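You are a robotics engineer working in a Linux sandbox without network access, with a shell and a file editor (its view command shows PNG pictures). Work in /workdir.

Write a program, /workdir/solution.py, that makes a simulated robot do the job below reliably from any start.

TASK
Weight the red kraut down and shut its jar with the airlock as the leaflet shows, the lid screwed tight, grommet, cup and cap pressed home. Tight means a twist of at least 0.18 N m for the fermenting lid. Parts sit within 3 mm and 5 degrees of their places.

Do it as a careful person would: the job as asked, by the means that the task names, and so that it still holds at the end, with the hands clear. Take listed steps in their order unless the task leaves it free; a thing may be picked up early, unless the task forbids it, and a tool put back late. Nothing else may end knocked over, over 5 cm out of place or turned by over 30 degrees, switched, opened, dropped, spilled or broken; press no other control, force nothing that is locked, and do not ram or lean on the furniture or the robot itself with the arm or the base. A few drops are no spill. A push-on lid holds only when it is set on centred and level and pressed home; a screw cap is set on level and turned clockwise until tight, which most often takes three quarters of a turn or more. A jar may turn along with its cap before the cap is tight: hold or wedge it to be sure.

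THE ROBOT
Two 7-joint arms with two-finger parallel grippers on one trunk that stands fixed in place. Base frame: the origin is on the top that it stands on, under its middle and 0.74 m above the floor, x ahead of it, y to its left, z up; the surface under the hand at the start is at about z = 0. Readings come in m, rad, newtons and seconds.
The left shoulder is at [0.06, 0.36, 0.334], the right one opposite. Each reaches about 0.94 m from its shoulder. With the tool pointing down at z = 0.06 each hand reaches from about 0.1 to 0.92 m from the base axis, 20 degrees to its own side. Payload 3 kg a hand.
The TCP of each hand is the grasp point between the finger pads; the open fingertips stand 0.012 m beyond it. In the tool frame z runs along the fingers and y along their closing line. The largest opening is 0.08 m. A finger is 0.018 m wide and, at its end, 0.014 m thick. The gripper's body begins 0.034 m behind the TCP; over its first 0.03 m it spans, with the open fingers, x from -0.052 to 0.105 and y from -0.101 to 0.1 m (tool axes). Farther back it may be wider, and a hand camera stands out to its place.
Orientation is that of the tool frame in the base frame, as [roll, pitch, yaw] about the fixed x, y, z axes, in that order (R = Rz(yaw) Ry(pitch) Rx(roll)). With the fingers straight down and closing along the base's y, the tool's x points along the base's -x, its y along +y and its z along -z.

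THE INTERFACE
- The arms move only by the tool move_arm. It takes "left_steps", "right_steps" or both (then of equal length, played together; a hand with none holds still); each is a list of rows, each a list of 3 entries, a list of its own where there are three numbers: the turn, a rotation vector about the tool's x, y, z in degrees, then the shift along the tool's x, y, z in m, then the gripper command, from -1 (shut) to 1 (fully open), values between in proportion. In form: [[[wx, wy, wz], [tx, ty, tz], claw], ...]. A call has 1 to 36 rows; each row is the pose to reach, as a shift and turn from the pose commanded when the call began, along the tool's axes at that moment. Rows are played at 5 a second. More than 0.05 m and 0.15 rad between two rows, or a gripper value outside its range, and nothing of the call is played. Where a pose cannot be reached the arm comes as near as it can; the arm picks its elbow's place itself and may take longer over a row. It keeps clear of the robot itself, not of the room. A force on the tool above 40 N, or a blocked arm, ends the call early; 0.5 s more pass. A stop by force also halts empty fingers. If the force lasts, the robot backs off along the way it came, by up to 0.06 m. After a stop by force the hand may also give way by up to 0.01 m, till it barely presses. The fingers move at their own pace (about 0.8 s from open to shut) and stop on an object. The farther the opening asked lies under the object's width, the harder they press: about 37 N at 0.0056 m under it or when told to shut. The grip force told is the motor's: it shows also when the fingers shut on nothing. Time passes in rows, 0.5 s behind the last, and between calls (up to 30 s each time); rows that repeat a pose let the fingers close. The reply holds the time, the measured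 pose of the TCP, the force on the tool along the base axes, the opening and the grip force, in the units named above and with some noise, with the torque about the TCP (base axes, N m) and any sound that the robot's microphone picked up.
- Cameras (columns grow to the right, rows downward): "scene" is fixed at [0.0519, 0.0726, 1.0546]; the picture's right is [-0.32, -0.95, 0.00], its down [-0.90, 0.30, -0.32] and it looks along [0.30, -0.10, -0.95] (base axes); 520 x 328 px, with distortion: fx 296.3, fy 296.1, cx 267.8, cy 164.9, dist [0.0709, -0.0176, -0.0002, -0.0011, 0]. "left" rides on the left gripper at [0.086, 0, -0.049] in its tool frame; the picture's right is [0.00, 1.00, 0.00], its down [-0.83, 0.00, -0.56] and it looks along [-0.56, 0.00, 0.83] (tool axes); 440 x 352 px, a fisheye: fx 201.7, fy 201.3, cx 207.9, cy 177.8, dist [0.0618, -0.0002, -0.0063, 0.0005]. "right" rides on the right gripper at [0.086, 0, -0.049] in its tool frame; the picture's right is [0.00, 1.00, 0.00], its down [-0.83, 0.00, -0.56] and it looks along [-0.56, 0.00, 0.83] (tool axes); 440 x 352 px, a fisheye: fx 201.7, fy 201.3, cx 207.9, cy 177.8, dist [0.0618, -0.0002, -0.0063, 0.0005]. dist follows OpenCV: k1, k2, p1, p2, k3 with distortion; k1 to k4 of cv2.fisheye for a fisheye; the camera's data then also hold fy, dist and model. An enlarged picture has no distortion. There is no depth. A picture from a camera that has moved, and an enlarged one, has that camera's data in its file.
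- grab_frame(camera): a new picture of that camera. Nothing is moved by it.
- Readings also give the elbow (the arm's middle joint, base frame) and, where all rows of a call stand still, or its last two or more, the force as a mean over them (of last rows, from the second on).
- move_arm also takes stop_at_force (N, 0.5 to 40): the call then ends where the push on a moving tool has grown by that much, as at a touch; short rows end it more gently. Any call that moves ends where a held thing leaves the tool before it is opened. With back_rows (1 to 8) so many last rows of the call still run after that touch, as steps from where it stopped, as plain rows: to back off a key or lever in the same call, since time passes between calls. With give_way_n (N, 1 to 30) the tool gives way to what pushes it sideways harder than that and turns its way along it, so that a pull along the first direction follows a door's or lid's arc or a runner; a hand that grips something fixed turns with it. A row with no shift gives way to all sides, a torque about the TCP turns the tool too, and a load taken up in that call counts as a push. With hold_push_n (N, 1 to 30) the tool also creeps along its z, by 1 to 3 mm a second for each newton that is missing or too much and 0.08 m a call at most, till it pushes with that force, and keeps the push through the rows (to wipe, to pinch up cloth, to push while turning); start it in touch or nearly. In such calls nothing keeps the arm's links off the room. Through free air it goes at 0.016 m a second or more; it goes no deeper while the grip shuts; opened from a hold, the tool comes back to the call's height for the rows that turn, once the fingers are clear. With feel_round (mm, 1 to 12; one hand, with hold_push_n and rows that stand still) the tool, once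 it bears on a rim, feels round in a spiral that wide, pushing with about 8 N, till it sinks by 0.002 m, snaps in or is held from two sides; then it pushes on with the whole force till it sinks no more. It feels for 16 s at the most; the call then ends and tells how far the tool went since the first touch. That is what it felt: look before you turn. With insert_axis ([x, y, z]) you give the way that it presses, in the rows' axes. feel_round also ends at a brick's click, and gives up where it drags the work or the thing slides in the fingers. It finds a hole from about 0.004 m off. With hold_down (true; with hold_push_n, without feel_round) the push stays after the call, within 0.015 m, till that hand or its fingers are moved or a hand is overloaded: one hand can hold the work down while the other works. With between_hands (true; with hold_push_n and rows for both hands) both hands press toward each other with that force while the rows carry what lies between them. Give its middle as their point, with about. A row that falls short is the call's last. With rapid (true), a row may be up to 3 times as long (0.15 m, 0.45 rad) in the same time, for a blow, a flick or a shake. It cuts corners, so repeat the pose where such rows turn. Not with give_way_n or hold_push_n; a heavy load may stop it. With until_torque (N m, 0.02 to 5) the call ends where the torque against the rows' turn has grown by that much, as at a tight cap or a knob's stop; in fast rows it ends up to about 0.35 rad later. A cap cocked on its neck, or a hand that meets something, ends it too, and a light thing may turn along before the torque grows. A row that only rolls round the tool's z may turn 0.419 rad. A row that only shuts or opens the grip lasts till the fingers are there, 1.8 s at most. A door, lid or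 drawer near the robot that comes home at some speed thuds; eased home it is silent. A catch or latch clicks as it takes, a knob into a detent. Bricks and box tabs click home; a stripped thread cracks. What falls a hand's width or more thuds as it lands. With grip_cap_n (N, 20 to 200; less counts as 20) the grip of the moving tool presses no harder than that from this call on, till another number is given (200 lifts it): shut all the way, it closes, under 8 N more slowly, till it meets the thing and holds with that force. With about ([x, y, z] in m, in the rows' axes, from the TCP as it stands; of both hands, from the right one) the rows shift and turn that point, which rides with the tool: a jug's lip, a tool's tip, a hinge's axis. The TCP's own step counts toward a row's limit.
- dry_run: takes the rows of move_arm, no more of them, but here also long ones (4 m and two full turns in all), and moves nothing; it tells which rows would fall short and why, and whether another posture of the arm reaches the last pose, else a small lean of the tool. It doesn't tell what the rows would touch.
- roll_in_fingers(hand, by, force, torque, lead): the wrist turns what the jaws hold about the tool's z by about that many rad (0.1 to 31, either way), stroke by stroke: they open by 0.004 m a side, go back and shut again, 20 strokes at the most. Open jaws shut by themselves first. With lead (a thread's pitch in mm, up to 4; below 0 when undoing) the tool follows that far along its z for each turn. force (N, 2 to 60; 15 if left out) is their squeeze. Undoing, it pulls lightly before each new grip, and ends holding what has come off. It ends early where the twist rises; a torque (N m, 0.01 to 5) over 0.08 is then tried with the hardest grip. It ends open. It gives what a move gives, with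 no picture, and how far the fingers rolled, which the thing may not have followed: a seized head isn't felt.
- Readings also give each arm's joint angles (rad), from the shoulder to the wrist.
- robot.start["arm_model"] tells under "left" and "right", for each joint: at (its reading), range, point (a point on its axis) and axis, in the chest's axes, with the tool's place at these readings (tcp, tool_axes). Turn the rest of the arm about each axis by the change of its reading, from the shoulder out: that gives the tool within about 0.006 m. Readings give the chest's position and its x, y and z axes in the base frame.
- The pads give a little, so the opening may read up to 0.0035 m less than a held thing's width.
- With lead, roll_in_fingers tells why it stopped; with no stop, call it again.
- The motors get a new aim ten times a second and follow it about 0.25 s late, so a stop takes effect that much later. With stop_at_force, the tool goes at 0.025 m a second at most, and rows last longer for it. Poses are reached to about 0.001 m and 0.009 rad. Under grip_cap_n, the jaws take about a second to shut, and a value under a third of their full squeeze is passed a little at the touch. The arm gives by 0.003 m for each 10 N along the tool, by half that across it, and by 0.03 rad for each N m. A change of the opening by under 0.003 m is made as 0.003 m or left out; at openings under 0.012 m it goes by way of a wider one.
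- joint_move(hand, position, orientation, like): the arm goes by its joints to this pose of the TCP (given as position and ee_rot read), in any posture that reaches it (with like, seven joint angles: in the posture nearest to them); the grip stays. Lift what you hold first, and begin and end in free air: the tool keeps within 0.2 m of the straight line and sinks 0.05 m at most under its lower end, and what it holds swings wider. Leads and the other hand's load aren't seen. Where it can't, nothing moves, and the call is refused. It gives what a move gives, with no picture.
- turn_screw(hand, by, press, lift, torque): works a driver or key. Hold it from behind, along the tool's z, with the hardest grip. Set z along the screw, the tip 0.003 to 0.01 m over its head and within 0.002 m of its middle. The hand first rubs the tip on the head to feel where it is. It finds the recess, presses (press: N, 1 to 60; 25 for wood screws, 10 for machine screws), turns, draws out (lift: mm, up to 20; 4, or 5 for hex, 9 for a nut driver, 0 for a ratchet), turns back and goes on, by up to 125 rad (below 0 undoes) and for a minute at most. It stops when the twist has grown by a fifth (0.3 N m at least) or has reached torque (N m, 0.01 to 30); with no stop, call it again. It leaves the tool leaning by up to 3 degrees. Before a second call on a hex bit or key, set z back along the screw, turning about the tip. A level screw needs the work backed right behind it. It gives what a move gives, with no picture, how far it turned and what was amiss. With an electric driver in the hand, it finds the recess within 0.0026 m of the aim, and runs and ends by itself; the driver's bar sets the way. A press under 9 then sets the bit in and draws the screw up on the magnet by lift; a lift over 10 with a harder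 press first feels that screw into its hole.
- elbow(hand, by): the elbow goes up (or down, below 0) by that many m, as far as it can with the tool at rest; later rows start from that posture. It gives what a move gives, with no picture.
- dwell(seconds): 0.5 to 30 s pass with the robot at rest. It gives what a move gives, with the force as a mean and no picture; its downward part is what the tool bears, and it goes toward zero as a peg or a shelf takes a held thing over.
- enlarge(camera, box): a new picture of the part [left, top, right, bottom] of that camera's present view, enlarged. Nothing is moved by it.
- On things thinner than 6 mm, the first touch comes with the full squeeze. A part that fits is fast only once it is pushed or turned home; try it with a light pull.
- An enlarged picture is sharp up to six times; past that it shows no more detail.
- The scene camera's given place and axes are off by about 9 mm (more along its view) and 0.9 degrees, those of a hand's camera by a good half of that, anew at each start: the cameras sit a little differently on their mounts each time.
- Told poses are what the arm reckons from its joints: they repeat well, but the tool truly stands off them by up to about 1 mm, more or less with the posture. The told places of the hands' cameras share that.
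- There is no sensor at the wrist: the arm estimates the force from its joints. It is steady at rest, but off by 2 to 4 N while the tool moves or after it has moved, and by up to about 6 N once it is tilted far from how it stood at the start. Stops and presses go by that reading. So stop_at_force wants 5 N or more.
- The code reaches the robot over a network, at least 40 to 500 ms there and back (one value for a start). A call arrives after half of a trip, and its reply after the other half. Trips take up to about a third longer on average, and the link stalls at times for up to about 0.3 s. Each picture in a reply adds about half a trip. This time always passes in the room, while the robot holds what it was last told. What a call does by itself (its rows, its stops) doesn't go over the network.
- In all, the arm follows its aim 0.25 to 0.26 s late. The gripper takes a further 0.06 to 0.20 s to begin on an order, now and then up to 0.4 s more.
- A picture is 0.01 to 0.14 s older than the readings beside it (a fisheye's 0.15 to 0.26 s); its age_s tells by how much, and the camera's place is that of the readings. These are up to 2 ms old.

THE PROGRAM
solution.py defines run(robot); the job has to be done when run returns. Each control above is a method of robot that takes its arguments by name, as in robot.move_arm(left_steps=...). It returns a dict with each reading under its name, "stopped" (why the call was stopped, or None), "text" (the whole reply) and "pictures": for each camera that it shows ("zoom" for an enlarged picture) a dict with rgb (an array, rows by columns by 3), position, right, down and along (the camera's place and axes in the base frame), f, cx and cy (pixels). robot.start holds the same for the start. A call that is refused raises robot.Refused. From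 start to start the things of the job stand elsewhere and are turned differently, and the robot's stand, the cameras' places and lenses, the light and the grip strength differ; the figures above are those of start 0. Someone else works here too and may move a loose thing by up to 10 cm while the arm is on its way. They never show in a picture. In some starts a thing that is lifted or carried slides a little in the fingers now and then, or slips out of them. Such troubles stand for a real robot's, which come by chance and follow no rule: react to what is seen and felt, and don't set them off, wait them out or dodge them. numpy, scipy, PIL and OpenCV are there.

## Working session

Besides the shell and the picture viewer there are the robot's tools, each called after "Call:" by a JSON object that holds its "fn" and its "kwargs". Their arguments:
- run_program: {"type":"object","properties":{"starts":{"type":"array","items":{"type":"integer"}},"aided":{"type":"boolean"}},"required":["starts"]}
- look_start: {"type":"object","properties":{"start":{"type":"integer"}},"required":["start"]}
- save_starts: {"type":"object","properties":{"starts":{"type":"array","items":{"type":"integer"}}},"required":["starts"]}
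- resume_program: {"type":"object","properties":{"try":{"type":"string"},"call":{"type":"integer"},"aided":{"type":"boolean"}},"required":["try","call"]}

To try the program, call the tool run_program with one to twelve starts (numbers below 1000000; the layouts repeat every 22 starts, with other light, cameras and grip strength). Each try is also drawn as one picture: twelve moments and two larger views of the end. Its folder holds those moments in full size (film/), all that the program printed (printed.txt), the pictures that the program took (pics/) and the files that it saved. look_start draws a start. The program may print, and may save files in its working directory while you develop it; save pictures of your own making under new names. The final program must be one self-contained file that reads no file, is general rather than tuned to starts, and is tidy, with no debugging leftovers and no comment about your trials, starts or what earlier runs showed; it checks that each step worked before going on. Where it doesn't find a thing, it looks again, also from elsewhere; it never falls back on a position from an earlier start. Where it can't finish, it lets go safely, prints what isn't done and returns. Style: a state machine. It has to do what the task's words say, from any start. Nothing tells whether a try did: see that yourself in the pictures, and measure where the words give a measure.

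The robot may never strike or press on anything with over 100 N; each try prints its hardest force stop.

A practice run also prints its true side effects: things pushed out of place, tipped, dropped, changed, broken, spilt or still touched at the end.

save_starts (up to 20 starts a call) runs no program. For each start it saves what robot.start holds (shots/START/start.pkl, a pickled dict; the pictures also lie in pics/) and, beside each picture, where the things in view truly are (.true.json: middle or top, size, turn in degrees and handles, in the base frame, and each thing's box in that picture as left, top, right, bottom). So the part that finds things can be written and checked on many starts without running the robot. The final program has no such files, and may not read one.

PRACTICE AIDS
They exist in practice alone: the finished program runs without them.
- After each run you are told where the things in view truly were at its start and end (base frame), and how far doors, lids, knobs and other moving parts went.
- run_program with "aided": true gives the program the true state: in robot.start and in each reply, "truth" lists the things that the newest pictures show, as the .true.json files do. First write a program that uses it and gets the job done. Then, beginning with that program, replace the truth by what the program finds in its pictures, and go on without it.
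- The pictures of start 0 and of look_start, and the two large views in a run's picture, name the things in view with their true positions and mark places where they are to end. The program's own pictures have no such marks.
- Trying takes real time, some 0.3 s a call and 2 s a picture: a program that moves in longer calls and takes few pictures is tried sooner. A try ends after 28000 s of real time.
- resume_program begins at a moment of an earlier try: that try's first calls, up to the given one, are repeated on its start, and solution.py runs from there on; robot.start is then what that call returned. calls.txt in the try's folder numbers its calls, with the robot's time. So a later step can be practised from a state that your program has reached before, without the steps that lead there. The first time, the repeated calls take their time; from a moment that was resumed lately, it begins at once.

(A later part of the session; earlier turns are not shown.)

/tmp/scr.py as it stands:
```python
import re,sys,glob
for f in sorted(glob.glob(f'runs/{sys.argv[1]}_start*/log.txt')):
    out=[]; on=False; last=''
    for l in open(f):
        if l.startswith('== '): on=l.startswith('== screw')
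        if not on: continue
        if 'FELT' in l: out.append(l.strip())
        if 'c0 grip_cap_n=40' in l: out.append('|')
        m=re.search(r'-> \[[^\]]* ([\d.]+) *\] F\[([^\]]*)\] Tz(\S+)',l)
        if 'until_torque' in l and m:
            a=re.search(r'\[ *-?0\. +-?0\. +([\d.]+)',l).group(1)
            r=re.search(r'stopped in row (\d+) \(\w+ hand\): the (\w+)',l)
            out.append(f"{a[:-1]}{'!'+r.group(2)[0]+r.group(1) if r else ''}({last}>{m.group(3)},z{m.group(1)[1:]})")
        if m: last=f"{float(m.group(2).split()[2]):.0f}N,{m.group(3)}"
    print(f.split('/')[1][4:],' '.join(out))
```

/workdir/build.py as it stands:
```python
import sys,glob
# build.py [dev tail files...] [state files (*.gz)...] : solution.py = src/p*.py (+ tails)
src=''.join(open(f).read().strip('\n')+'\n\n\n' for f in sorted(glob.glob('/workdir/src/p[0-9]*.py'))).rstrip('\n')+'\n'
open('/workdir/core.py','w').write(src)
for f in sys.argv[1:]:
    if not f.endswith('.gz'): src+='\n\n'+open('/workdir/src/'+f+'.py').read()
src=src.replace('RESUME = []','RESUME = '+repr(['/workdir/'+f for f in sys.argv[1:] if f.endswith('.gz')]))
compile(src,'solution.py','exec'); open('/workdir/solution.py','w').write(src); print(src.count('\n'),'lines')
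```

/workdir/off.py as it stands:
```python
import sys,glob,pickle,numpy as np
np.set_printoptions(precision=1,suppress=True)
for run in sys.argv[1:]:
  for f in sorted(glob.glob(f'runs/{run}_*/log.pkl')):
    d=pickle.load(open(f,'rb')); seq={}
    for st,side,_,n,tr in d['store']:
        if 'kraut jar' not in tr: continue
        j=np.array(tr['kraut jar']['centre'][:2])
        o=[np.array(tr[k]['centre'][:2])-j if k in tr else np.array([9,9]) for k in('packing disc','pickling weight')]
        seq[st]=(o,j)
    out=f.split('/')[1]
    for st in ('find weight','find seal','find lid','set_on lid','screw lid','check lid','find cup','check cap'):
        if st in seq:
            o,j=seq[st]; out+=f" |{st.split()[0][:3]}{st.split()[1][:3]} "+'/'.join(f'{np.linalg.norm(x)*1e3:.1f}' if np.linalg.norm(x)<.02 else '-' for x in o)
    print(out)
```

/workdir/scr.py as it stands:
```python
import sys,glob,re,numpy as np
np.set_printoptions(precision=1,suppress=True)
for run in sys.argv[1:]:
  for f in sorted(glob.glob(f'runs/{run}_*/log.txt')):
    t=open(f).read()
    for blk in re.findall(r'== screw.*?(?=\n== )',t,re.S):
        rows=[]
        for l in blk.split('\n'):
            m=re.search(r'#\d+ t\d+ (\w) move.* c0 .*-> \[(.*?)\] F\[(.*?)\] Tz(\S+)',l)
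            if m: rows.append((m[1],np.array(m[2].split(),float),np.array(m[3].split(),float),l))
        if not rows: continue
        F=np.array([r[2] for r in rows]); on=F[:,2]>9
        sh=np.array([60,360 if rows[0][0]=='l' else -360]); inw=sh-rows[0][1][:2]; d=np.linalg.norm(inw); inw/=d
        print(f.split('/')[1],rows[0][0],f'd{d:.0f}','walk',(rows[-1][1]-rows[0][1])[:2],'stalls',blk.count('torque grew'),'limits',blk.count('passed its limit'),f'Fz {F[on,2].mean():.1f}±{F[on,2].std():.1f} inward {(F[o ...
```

Call:
{"fn": "run_program", "kwargs": {"starts": [218,196,222,210,174,178], "aided": true}}

```text
start 218: the program ran to its end; ended at 505 s after 334 calls; force stops 0; side effects: none; picture: runs/071_start218/film.png
truly, at the start (base frame, m): kraut jar middle [0.207, -0.006, 0.061], turned -172.0 degrees; packing disc middle [0.167, 0.193, 0.025], turned -145.0 degrees; pickling weight middle [0.25, 0.344, 0.024], turned -122.0 degrees; jar seal middle [0.39, 0.121, 0.015], turned 80.0 degrees; airlock bell middle [0.407, -0.101, 0.009], turned 0.0 degrees; fermenting lid middle [0.261, -0.149, 0.03], turned 80.0 degrees; rubber grommet middle [0.348, -0.293, 0.02], turned -98.0 degrees; airlock cup middle [0.366, -0.242, 0.028], turned -22.0 degrees; airlock cap middle [0.404, -0.318, 0.023], turned 98.0 degrees; kraut jar leaflet middle [0.574, -0.001, 0.133], turned -90.0 degrees; kraut jar parts board middle [0.315, -0.23, 0.015], turned -90.0 degrees; blue t-shirt middle [0.285, -0.566, 0.028], its own corners (two of the hem, then the upper outer ends) [[0.222, -0.548, 0.002], [0.251, -0.635, 0.002], [0.281, -0.662, 0.001], [0.241, -0.484, 0.001]], the middle of its top edge [0.385, -0.587, 0.002], 20% lying open
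truly, at the end (base frame, m): kraut jar middle [0.207, -0.006, 0.061], turned -171.0 degrees; packing disc middle [0.207, -0.006, 0.103], turned -119.0 degrees; pickling weight middle [0.207, -0.006, 0.106], turned -40.0 degrees; airlock bell middle [0.407, -0.101, 0.009], turned 0.0 degrees; fermenting lid middle [0.207, -0.006, 0.129], turned -47.0 degrees; rubber grommet middle [0.348, -0.293, 0.02], turned -98.0 degrees; airlock cup middle [0.368, -0.239, 0.027], turned 63.0 degrees; airlock cap middle [0.404, -0.318, 0.023], turned 98.0 degrees; blue t-shirt middle [0.285, -0.566, 0.028], its own corners (two of the hem, then the upper outer ends) [[0.222, -0.548, 0.002], [0.251, -0.635, 0.002], [0.281, -0.662, 0.001], [0.241, -0.484, 0.001]], the middle of its top edge [0.385, -0.587, 0.002], 20% lying open; kraut jar parts board middle [0.315, -0.23, 0.015], turned -90.0 degrees; kraut jar parts board middle [0.315, 0.23, 0.005], turned -90.0 degrees
calls 334 cpu 38

start 196: the program ran to its end; ended at 503 s after 325 calls; force stops 0; side effects: none; picture: runs/071_start196/film.png
truly, at the start (base frame, m): kraut jar middle [0.207, -0.006, 0.061], turned -172.0 degrees; packing disc middle [0.167, 0.193, 0.025], turned -145.0 degrees; pickling weight middle [0.25, 0.344, 0.024], turned -122.0 degrees; jar seal middle [0.39, 0.121, 0.015], turned 80.0 degrees; airlock bell middle [0.407, -0.101, 0.009], turned 0.0 degrees; fermenting lid middle [0.261, -0.149, 0.03], turned 80.0 degrees; rubber grommet middle [0.348, -0.293, 0.02], turned -98.0 degrees; airlock cup middle [0.366, -0.242, 0.028], turned -22.0 degrees; airlock cap middle [0.404, -0.318, 0.023], turned 99.0 degrees; kraut jar leaflet middle [0.574, -0.001, 0.133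], turned -90.0 degrees; kraut jar parts board middle [0.315, 0.23, 0.005], turned -90.0 degrees; blue t-shirt middle [0.285, -0.566, 0.028], its own corners (two of the hem, then the upper outer ends) [[0.222, -0.548, 0.002], [0.251, -0.635, 0.002], [0.281, -0.662, 0.001], [0.241, -0.484, 0.001]], the middle of its top edge [0.385, -0.587, 0.002], 20% lying open; kraut jar parts board middle [0.315, -0.23, 0.015], turned -90.0 degrees
truly, at the end (base frame, m): kraut jar middle [0.207, -0.006, 0.061], turned -171.0 degrees; packing disc middle [0.207, -0.007, 0.103], turned -95.0 degrees; pickling weight middle [0.208, -0.007, 0.106], turned -29.0 degrees; airlock bell middle [0.407, -0.101, 0.009], turned 0.0 degrees; fermenting lid middle [0.207, -0.006, 0.129], turned -33.0 degrees; rubber grommet middle [0.348, -0.293, 0.02], turned -98.0 degrees; airlock cup middle [0.368, -0.239, 0.027], turned 63.0 degrees; airlock cap middle [0.404, -0.318, 0.023], turned 99.0 degrees; blue t-shirt middle [0.285, -0.566, 0.028], its own corners (two of the hem, then the upper outer ends) [[0.222, -0.548, 0.002], [0.251, -0.635, 0.002], [0.281, -0.662, 0.001], [0.241, -0.484, 0.001]], the middle of its top edge [0.385, -0.587, 0.002], 20% lying open; kraut jar parts board middle [0.315, -0.23, 0.015], turned -90.0 degrees; kraut jar parts board middle [0.315, 0.23, 0.005], turned -90.0 degrees
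calls 325 cpu 37

start 222: the program ran to its end; ended at 458 s after 327 calls; force stops 0; side effects: none; picture: runs/071_start222/film.png
truly, at the start (base frame, m): kraut jar middle [0.204, -0.007, 0.061], turned 174.0 degrees; packing disc middle [0.219, 0.322, 0.025], turned 67.0 degrees; pickling weight middle [0.347, 0.315, 0.024], turned 78.0 degrees; jar seal middle [0.309, 0.186, 0.015], turned 65.0 degrees; airlock bell middle [0.311, -0.355, 0.019], turned 94.0 degrees; fermenting lid middle [0.24, -0.2, 0.03], turned -90.0 degrees; rubber grommet middle [0.432, -0.11, 0.01], turned 85.0 degrees; airlock cup middle [0.334, -0.3, 0.028], turned 104.0 degrees; airlock cap middle [0.369, -0.141, 0.023], turned -10.0 degrees; kraut jar leaflet middle [0.59, 0.0, 0.133], turned -90.0 degrees; kraut jar parts board middle [0.315, -0.23, 0.015], turned -90.0 degrees; kraut jar parts board middle [0.301, 0.227, 0.005], turned -93.0 degrees
truly, at the end (base frame, m): kraut jar middle [0.204, -0.007, 0.061], turned 175.0 degrees; packing disc middle [0.205, -0.006, 0.103], turned 151.0 degrees; pickling weight middle [0.204, -0.007, 0.106], turned 144.0 degrees; airlock bell middle [0.311, -0.355, 0.019], turned 94.0 degrees; fermenting lid middle [0.204, -0.007, 0.128], turned 132.0 degrees; rubber grommet middle [0.432, -0.11, 0.01], turned 85.0 degrees; airlock cup middle [0.337, -0.299, 0.027], turned 16.0 degrees; airlock cap middle [0.369, -0.141, 0.023], turned -9.0 degrees; blue t-shirt middle [0.285, -0.566, 0.028], its own corners (two of the hem, then the upper outer ends) [[0.222, -0.548, 0.002], [0.251, -0.635, 0.002], [0.281, -0.662, 0.001], [0.241, -0.484, 0.001]], the middle of its top edge [0.385, -0.587, 0.002], 20%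 lying open; kraut jar parts board middle [0.315, -0.23, 0.015], turned -90.0 degrees; kraut jar parts board middle [0.301, 0.227, 0.005], turned -93.0 degrees
calls 327 cpu 38

start 210: the program ran to its end; ended at 454 s after 310 calls; force stops 0; side effects: none; picture: runs/071_start210/film.png
truly, at the start (base frame, m): kraut jar middle [0.275, 0.05, 0.061], turned -90.0 degrees; packing disc middle [0.216, 0.181, 0.025], turned -116.0 degrees; pickling weight middle [0.344, 0.352, 0.024], turned -159.0 degrees; jar seal middle [0.395, 0.24, 0.015], turned -90.0 degrees; airlock bell middle [0.417, -0.217, 0.029], turned -114.0 degrees; fermenting lid middle [0.24, -0.15, 0.03], turned -90.0 degrees; rubber grommet middle [0.353, -0.243, 0.02], turned -30.0 degrees; airlock cup middle [0.363, -0.188, 0.028], turned -79.0 degrees; airlock cap middle [0.379, -0.075, 0.023], turned 91.0 degrees; kraut jar leaflet middle [0.584, 0.06, 0.133], turned -89.0 degrees; kraut jar parts board middle [0.315, 0.28, 0.005], turned -90.0 degrees
truly, at the end (base frame, m): kraut jar middle [0.275, 0.05, 0.061], turned -89.0 degrees; packing disc middle [0.275, 0.051, 0.103], turned -118.0 degrees; pickling weight middle [0.275, 0.051, 0.106], turned -88.0 degrees; airlock bell middle [0.417, -0.217, 0.029], turned -114.0 degrees; fermenting lid middle [0.275, 0.05, 0.128], turned 162.0 degrees; rubber grommet middle [0.353, -0.243, 0.02], turned -30.0 degrees; airlock cup middle [0.36, -0.189, 0.027], turned -165.0 degrees; airlock cap middle [0.379, -0.075, 0.023], turned 91.0 degrees; blue t-shirt middle [0.285, -0.516, 0.028], its own corners (two of the hem, then the upper outer ends) [[0.222, -0.498, 0.002], [0.251, -0.585, 0.002], [0.281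, -0.612, 0.001], [0.241, -0.434, 0.001]], the middle of its top edge [0.385, -0.537, 0.002], 20% lying open; kraut jar parts board middle [0.315, 0.28, 0.005], turned -90.0 degrees
calls 310 cpu 38

start 174: the program ran to its end; ended at 516 s after 320 calls; force stops 0; side effects: none; picture: runs/071_start174/film.png
truly, at the start (base frame, m): kraut jar middle [0.207, -0.006, 0.061], turned -172.0 degrees; packing disc middle [0.167, 0.193, 0.025], turned -145.0 degrees; pickling weight middle [0.25, 0.344, 0.024], turned -122.0 degrees; jar seal middle [0.39, 0.121, 0.015], turned 80.0 degrees; airlock bell middle [0.407, -0.101, 0.009], turned 0.0 degrees; fermenting lid middle [0.261, -0.149, 0.03], turned 80.0 degrees; rubber grommet middle [0.348, -0.293, 0.02], turned -98.0 degrees; airlock cup middle [0.366, -0.242, 0.028], turned -22.0 degrees; airlock cap middle [0.404, -0.318, 0.023], turned 99.0 degrees; kraut jar leaflet middle [0.574, -0.001, 0.133], turned -90.0 degrees; blue t-shirt middle [0.285, -0.566, 0.028], its own corners (two of the hem, then the upper outer ends) [[0.222, -0.548, 0.002], [0.251, -0.635, 0.002], [0.281, -0.662, 0.001], [0.241, -0.484, 0.001]], the middle of its top edge [0.385, -0.587, 0.002], 20% lying open; kraut jar parts board middle [0.315, -0.23, 0.015], turned -90.0 degrees
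truly, at the end (base frame, m): kraut jar middle [0.207, -0.005, 0.061], turned -171.0 degrees; packing disc middle [0.207, -0.006, 0.103], turned -75.0 degrees; pickling weight middle [0.207, -0.007, 0.106], turned -25.0 degrees; airlock bell middle [0.407, -0.101, 0.009], turned 0.0 degrees; fermenting lid middle [0.207, -0.005, 0.128], turned -49.0 degrees; rubber grommet middle [0.348, -0.293, 0.02], turned -98.0 degrees; airlock cup middle [0.368, -0.239, 0.027], turned 63.0 degrees; airlock cap middle [0.404, -0.318, 0.023], turned 99.0 degrees; blue t-shirt middle [0.285, -0.566, 0.028], its own corners (two of the hem, then the upper outer ends) [[0.222, -0.548, 0.002], [0.251, -0.635, 0.002], [0.281, -0.662, 0.001], [0.241, -0.484, 0.001]], the middle of its top edge [0.385, -0.587, 0.002], 20% lying open; kraut jar parts board middle [0.315, 0.23, 0.005], turned -90.0 degrees; kraut jar parts board middle [0.315, -0.23, 0.015], turned -90.0 degrees
calls 320 cpu 38

start 178: the program ran to its end; ended at 510 s after 327 calls; force stops 1, the hardest at 40 N; side effects: none; picture: runs/071_start178/film.png
truly, at the start (base frame, m): kraut jar middle [0.204, -0.007, 0.061], turned 174.0 degrees; packing disc middle [0.218, 0.322, 0.025], turned 67.0 degrees; pickling weight middle [0.347, 0.315, 0.024], turned 78.0 degrees; jar seal middle [0.309, 0.186, 0.015], turned 65.0 degrees; airlock bell middle [0.311, -0.355, 0.019], turned 94.0 degrees; fermenting lid middle [0.24, -0.2, 0.03], turned -90.0 degrees; rubber grommet middle [0.432, -0.11, 0.01], turned 85.0 degrees; airlock cup middle [0.334, -0.3, 0.028], turned 104.0 degrees; airlock cap middle [0.369, -0.141, 0.023], turned -9.0 degrees; kraut jar leaflet middle [0.59,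 0.001, 0.133], turned -90.0 degrees; kraut jar parts board middle [0.301, 0.228, 0.005], turned -93.0 degrees; kraut jar parts board middle [0.315, -0.23, 0.015], turned -90.0 degrees
truly, at the end (base frame, m): kraut jar middle [0.204, -0.007, 0.061], turned 175.0 degrees; packing disc middle [0.205, -0.006, 0.103], turned 151.0 degrees; pickling weight middle [0.204, -0.006, 0.106], turned -46.0 degrees; airlock bell middle [0.311, -0.355, 0.019], turned 94.0 degrees; fermenting lid middle [0.204, -0.007, 0.129], turned 132.0 degrees; rubber grommet middle [0.432, -0.11, 0.01], turned 85.0 degrees; airlock cup middle [0.337, -0.299, 0.027], turned 16.0 degrees; airlock cap middle [0.369, -0.141, 0.023], turned -9.0 degrees; blue t-shirt middle [0.285, -0.566, 0.028], its own corners (two of the hem, then the upper outer ends) [[0.222, -0.548, 0.002], [0.251, -0.635, 0.002], [0.281, -0.662, 0.001], [0.241, -0.484, 0.001]], the middle of its top edge [0.385, -0.587, 0.002], 20% lying open; kraut jar parts board middle [0.315, -0.23, 0.015], turned -90.0 degrees; kraut jar parts board middle [0.301, 0.228, 0.005], turned -93.0 degrees
calls 327 cpu 38
```

```bash
cd /workdir && python3 build.py && cmp solution.py final_069.py && echo restored; python3 off.py 071; python3 scr.py 071; grep -H "^END" runs/071_*/log.txt | cut -c1-260; grep -H "passed its limit" runs/071_*/log.txt | cut -c1-330; for s in 218 174; do sed -n '/== screw/,/== check/p' runs/071_start$s/log.txt | grep "until_torque" | sed 's/stopped in row/STOP/; s/.*\(#[0-9]*\) .*-> /\1 /' | cut -c1-125; done
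```

```text
1994 lines
restored
071_start174 |finwei 1.0/- |finsea 1.0/1.0 |finlid 1.0/1.0 |setlid 1.0/1.0 |scrlid 1.0/1.0 |chelid 1.0/2.0
071_start178 |finwei 1.4/- |finsea 1.4/1.0 |finlid 1.4/1.0 |setlid 1.4/1.0 |scrlid 1.4/1.0 |chelid 1.4/1.0
071_start196 |finwei 1.0/- |finsea 1.0/1.0 |finlid 1.0/0.0 |setlid 1.0/0.0 |scrlid 0.0/1.0 |chelid 1.0/1.4
071_start210 |finwei 1.0/- |finsea 1.0/1.0 |finlid 1.0/1.0 |setlid 1.0/1.0 |scrlid 1.0/1.0 |chelid 1.0/1.0
071_start218 |finwei 1.0/- |finsea 1.0/1.0 |finlid 1.0/1.0 |setlid 1.0/1.0 |scrlid 0.0/1.0 |chelid 0.0/0.0
071_start222 |finwei 1.0/- |finsea 1.0/1.0 |finlid 1.0/1.0 |setlid 1.0/1.0 |scrlid 1.0/0.0 |chelid 1.4/0.0
071_start174 l d395 walk [-0.4  0.5] stalls 3 limits 0 Fz 13.2±1.1 inward -0.3 lat 1.3
071_start178 l d393 walk [-0.1  0.2] stalls 4 limits 0 Fz 12.6±0.8 inward 0.9 lat 2.0
071_start196 l d395 walk [ 0.2 -0.2] stalls 3 limits 0 Fz 14.1±1.8 inward 2.1 lat 2.8
071_start210 l d377 walk [-0.2  0.3] stalls 3 limits 0 Fz 15.5±0.5 inward 1.5 lat 1.8
071_start218 l d394 walk [-0.6  0. ] stalls 5 limits 0 Fz 12.4±1.0 inward 0.6 lat 1.8
071_start222 l d394 walk [0.5 0.1] stalls 4 limits 0 Fz 12.8±1.5 inward 2.2 lat 3.4
runs/071_start174/log.txt:END {'kraut jar': [0.207, -0.005, 0.061], 'packing disc': [0.207, -0.006, 0.103], 'pickling weight': [0.207, -0.007, 0.106], 'jar seal': [0.206, -0.006, 0.119], 'airlock bell': [0.407, -0.101, 0.009], 'fermenting lid': [0.207, -0.005,
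runs/071_start178/log.txt:END {'kraut jar': [0.204, -0.007, 0.061], 'packing disc': [0.205, -0.006, 0.103], 'pickling weight': [0.204, -0.006, 0.106], 'jar seal': [0.204, -0.006, 0.119], 'airlock bell': [0.311, -0.355, 0.019], 'fermenting lid': [0.204, -0.007,
runs/071_start196/log.txt:END {'kraut jar': [0.207, -0.006, 0.061], 'packing disc': [0.207, -0.007, 0.103], 'pickling weight': [0.208, -0.007, 0.106], 'jar seal': [0.208, -0.006, 0.119], 'airlock bell': [0.407, -0.101, 0.009], 'fermenting lid': [0.207, -0.006,
runs/071_start210/log.txt:END {'kraut jar': [0.275, 0.05, 0.061], 'packing disc': [0.275, 0.051, 0.103], 'pickling weight': [0.275, 0.051, 0.106], 'jar seal': [0.275, 0.051, 0.119], 'airlock bell': [0.417, -0.217, 0.029], 'fermenting lid': [0.275, 0.05, 0.128]
runs/071_start218/log.txt:END {'kraut jar': [0.207, -0.006, 0.061], 'packing disc': [0.207, -0.006, 0.103], 'pickling weight': [0.207, -0.006, 0.106], 'jar seal': [0.207, -0.005, 0.119], 'airlock bell': [0.407, -0.101, 0.009], 'fermenting lid': [0.207, -0.006,
runs/071_start222/log.txt:END {'kraut jar': [0.204, -0.007, 0.061], 'packing disc': [0.205, -0.006, 0.103], 'pickling weight': [0.204, -0.007, 0.106], 'jar seal': [0.205, -0.006, 0.119], 'airlock bell': [0.311, -0.355, 0.019], 'fermenting lid': [0.204, -0.007,
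runs/071_start178/log.txt:  #195 t276 r move 36r [ 0. -0. -0.] [-0. -0. 18.] c80 stop_at_force=30 -> [204.5  -6.3 137.3] F[ 1.2 -2.8  2.6] Tz-0.07 w79.6 g0 q[0.55, -0.11, 0.67, 2.78, 0.15, 0.45, -0.76] stopped in row 18 (right hand): the force on the tool passed its limit at 40 N (the readings are from after the stop); the comma
#277 [207.4  -6.2 146.5] F[-1.   0.  -0.1] Tz0.00 w48.1 g38 q[1.0, -0.09, 0.2, 2.74, 0.03, 0.48, 0.86] STOP 16 (left hand): t
#279 [207.2  -6.  146.2] F[ 0.5  1.7 13.6] Tz-0.06 w48.1 g38 q[1.0, -0.09, 0.19, 2.75, 0.03, 0.48, 0.69] 
#281 [207.1  -6.1 146.1] F[ 0.4 -1.3 12.4] Tz0.04 w48.1 g38 q[1.01, -0.09, 0.18, 2.75, 0.03, 0.47, 0.51] 
#283 [207.   -6.2 146. ] F[-0.4 -0.2 11.3] Tz0.02 w48.1 g38 q[1.02, -0.09, 0.18, 2.75, 0.03, 0.47, 0.34] 
#285 [206.6  -6.3 145.1] F[-3.   0.2 12.3] Tz-0.05 w48.1 g38 q[1.08, -0.08, 0.12, 2.75, 0.03, 0.47, -1.19] 
#287 [206.5  -6.  144.7] F[0.3 0.6 1.3] Tz0.18 w48.1 g38 q[1.1, -0.08, 0.09, 2.75, 0.02, 0.48, -1.81] STOP 16 (left hand): th
#289 [206.4  -5.8 144.5] F[ 0.5  1.  11.4] Tz0.06 w48.1 g38 q[1.1, -0.08, 0.09, 2.75, 0.02, 0.47, -1.99] 
#291 [206.5  -5.8 144.4] F[-0.2  1.6 12.5] Tz0.02 w48.1 g38 q[1.11, -0.08, 0.08, 2.75, 0.02, 0.47, -2.16] 
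#293 [206.5  -5.7 144.3] F[-0.9  1.7 13.1] Tz-0.01 w48.1 g38 q[1.12, -0.08, 0.08, 2.75, 0.01, 0.47, -2.33] 
#301 [206.9  -5.7 143.4] F[ 2.2  2.6 13.5] Tz0.10 w47.0 g38 q[0.86, -0.08, 0.35, 2.75, 0.06, 0.46, -0.03] 
#303 [206.7  -5.7 142.5] F[-0.9 -2.5 10.3] Tz0.09 w46.7 g38 q[0.92, -0.08, 0.27, 2.75, 0.06, 0.47, -1.55] 
#305 [206.7  -5.8 141.3] F[-0.3 -0.6 11. ] Tz0.08 w46.7 g38 q[0.99, -0.07, 0.21, 2.75, 0.04, 0.46, -3.05] 
#313 [206.8  -6.  140.9] F[-1.5 -0.7  0.6] Tz-0.09 w47.8 g38 q[0.69, -0.08, 0.52, 2.75, 0.09, 0.46, 0.39] STOP 27 (left hand)
#315 [206.8  -5.9 140.9] F[-0.7 -0.3  0.9] Tz0.05 w47.8 g38 q[0.69, -0.08, 0.52, 2.75, 0.09, 0.46, 0.39] STOP 2 (left hand): 
#317 [206.8  -5.9 140.9] F[-0.9 -0.7  1.2] Tz0.06 w47.8 g38 q[0.69, -0.08, 0.52, 2.75, 0.09, 0.45, 0.39] STOP 2 (left hand): 
#275 [207.4  -6.3 146.2] F[ 0.2 -0.4 13.3] Tz-0.04 w48.0 g30 q[1.03, -0.08, 0.17, 2.75, 0.03, 0.47, -0.01] 
#277 [207.2  -6.6 145.3] F[ 0.4 -0.5 12.5] Tz0.03 w48.0 g30 q[1.08, -0.08, 0.11, 2.74, 0.03, 0.48, -1.53] 
#279 [207.3  -6.2 144.3] F[ 1.6  0.  13. ] Tz-0.11 w48.0 g30 q[1.14, -0.08, 0.05, 2.74, 0.01, 0.47, -3.03] 
#287 [207.4  -6.  143.4] F[ 0.9  2.6 12.3] Tz0.01 w47.4 g30 q[0.93, -0.08, 0.27, 2.75, 0.04, 0.46, -0.02] 
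#289 [207.8  -6.2 142.7] F[ 1.3 -0.3 12.7] Tz-0.06 w47.4 g30 q[0.98, -0.07, 0.21, 2.74, 0.04, 0.47, -1.54] 
#291 [207.7  -6.8 141.3] F[-1.9 -3.9 11.9] Tz-0.01 w47.4 g30 q[1.03, -0.07, 0.16, 2.74, 0.02, 0.46, -3.04] 
#299 [207.4  -6.1 141.2] F[-0.4 -1.4  2.7] Tz-0.20 w46.6 g30 q[0.71, -0.08, 0.49, 2.74, 0.07, 0.46, 1.06] STOP 12 (left hand)
#301 [207.4  -6.  141.1] F[-0.7 -1.   2.3] Tz-0.26 w46.6 g30 q[0.71, -0.08, 0.5, 2.75, 0.07, 0.46, 1.05] STOP 2 (left hand): 
#303 [207.4  -5.9 141.1] F[-2.   3.1  7.2] Tz-0.14 w46.6 g30 q[0.71, -0.08, 0.5, 2.75, 0.07, 0.46, 1.05] STOP 3 (left hand): 
```

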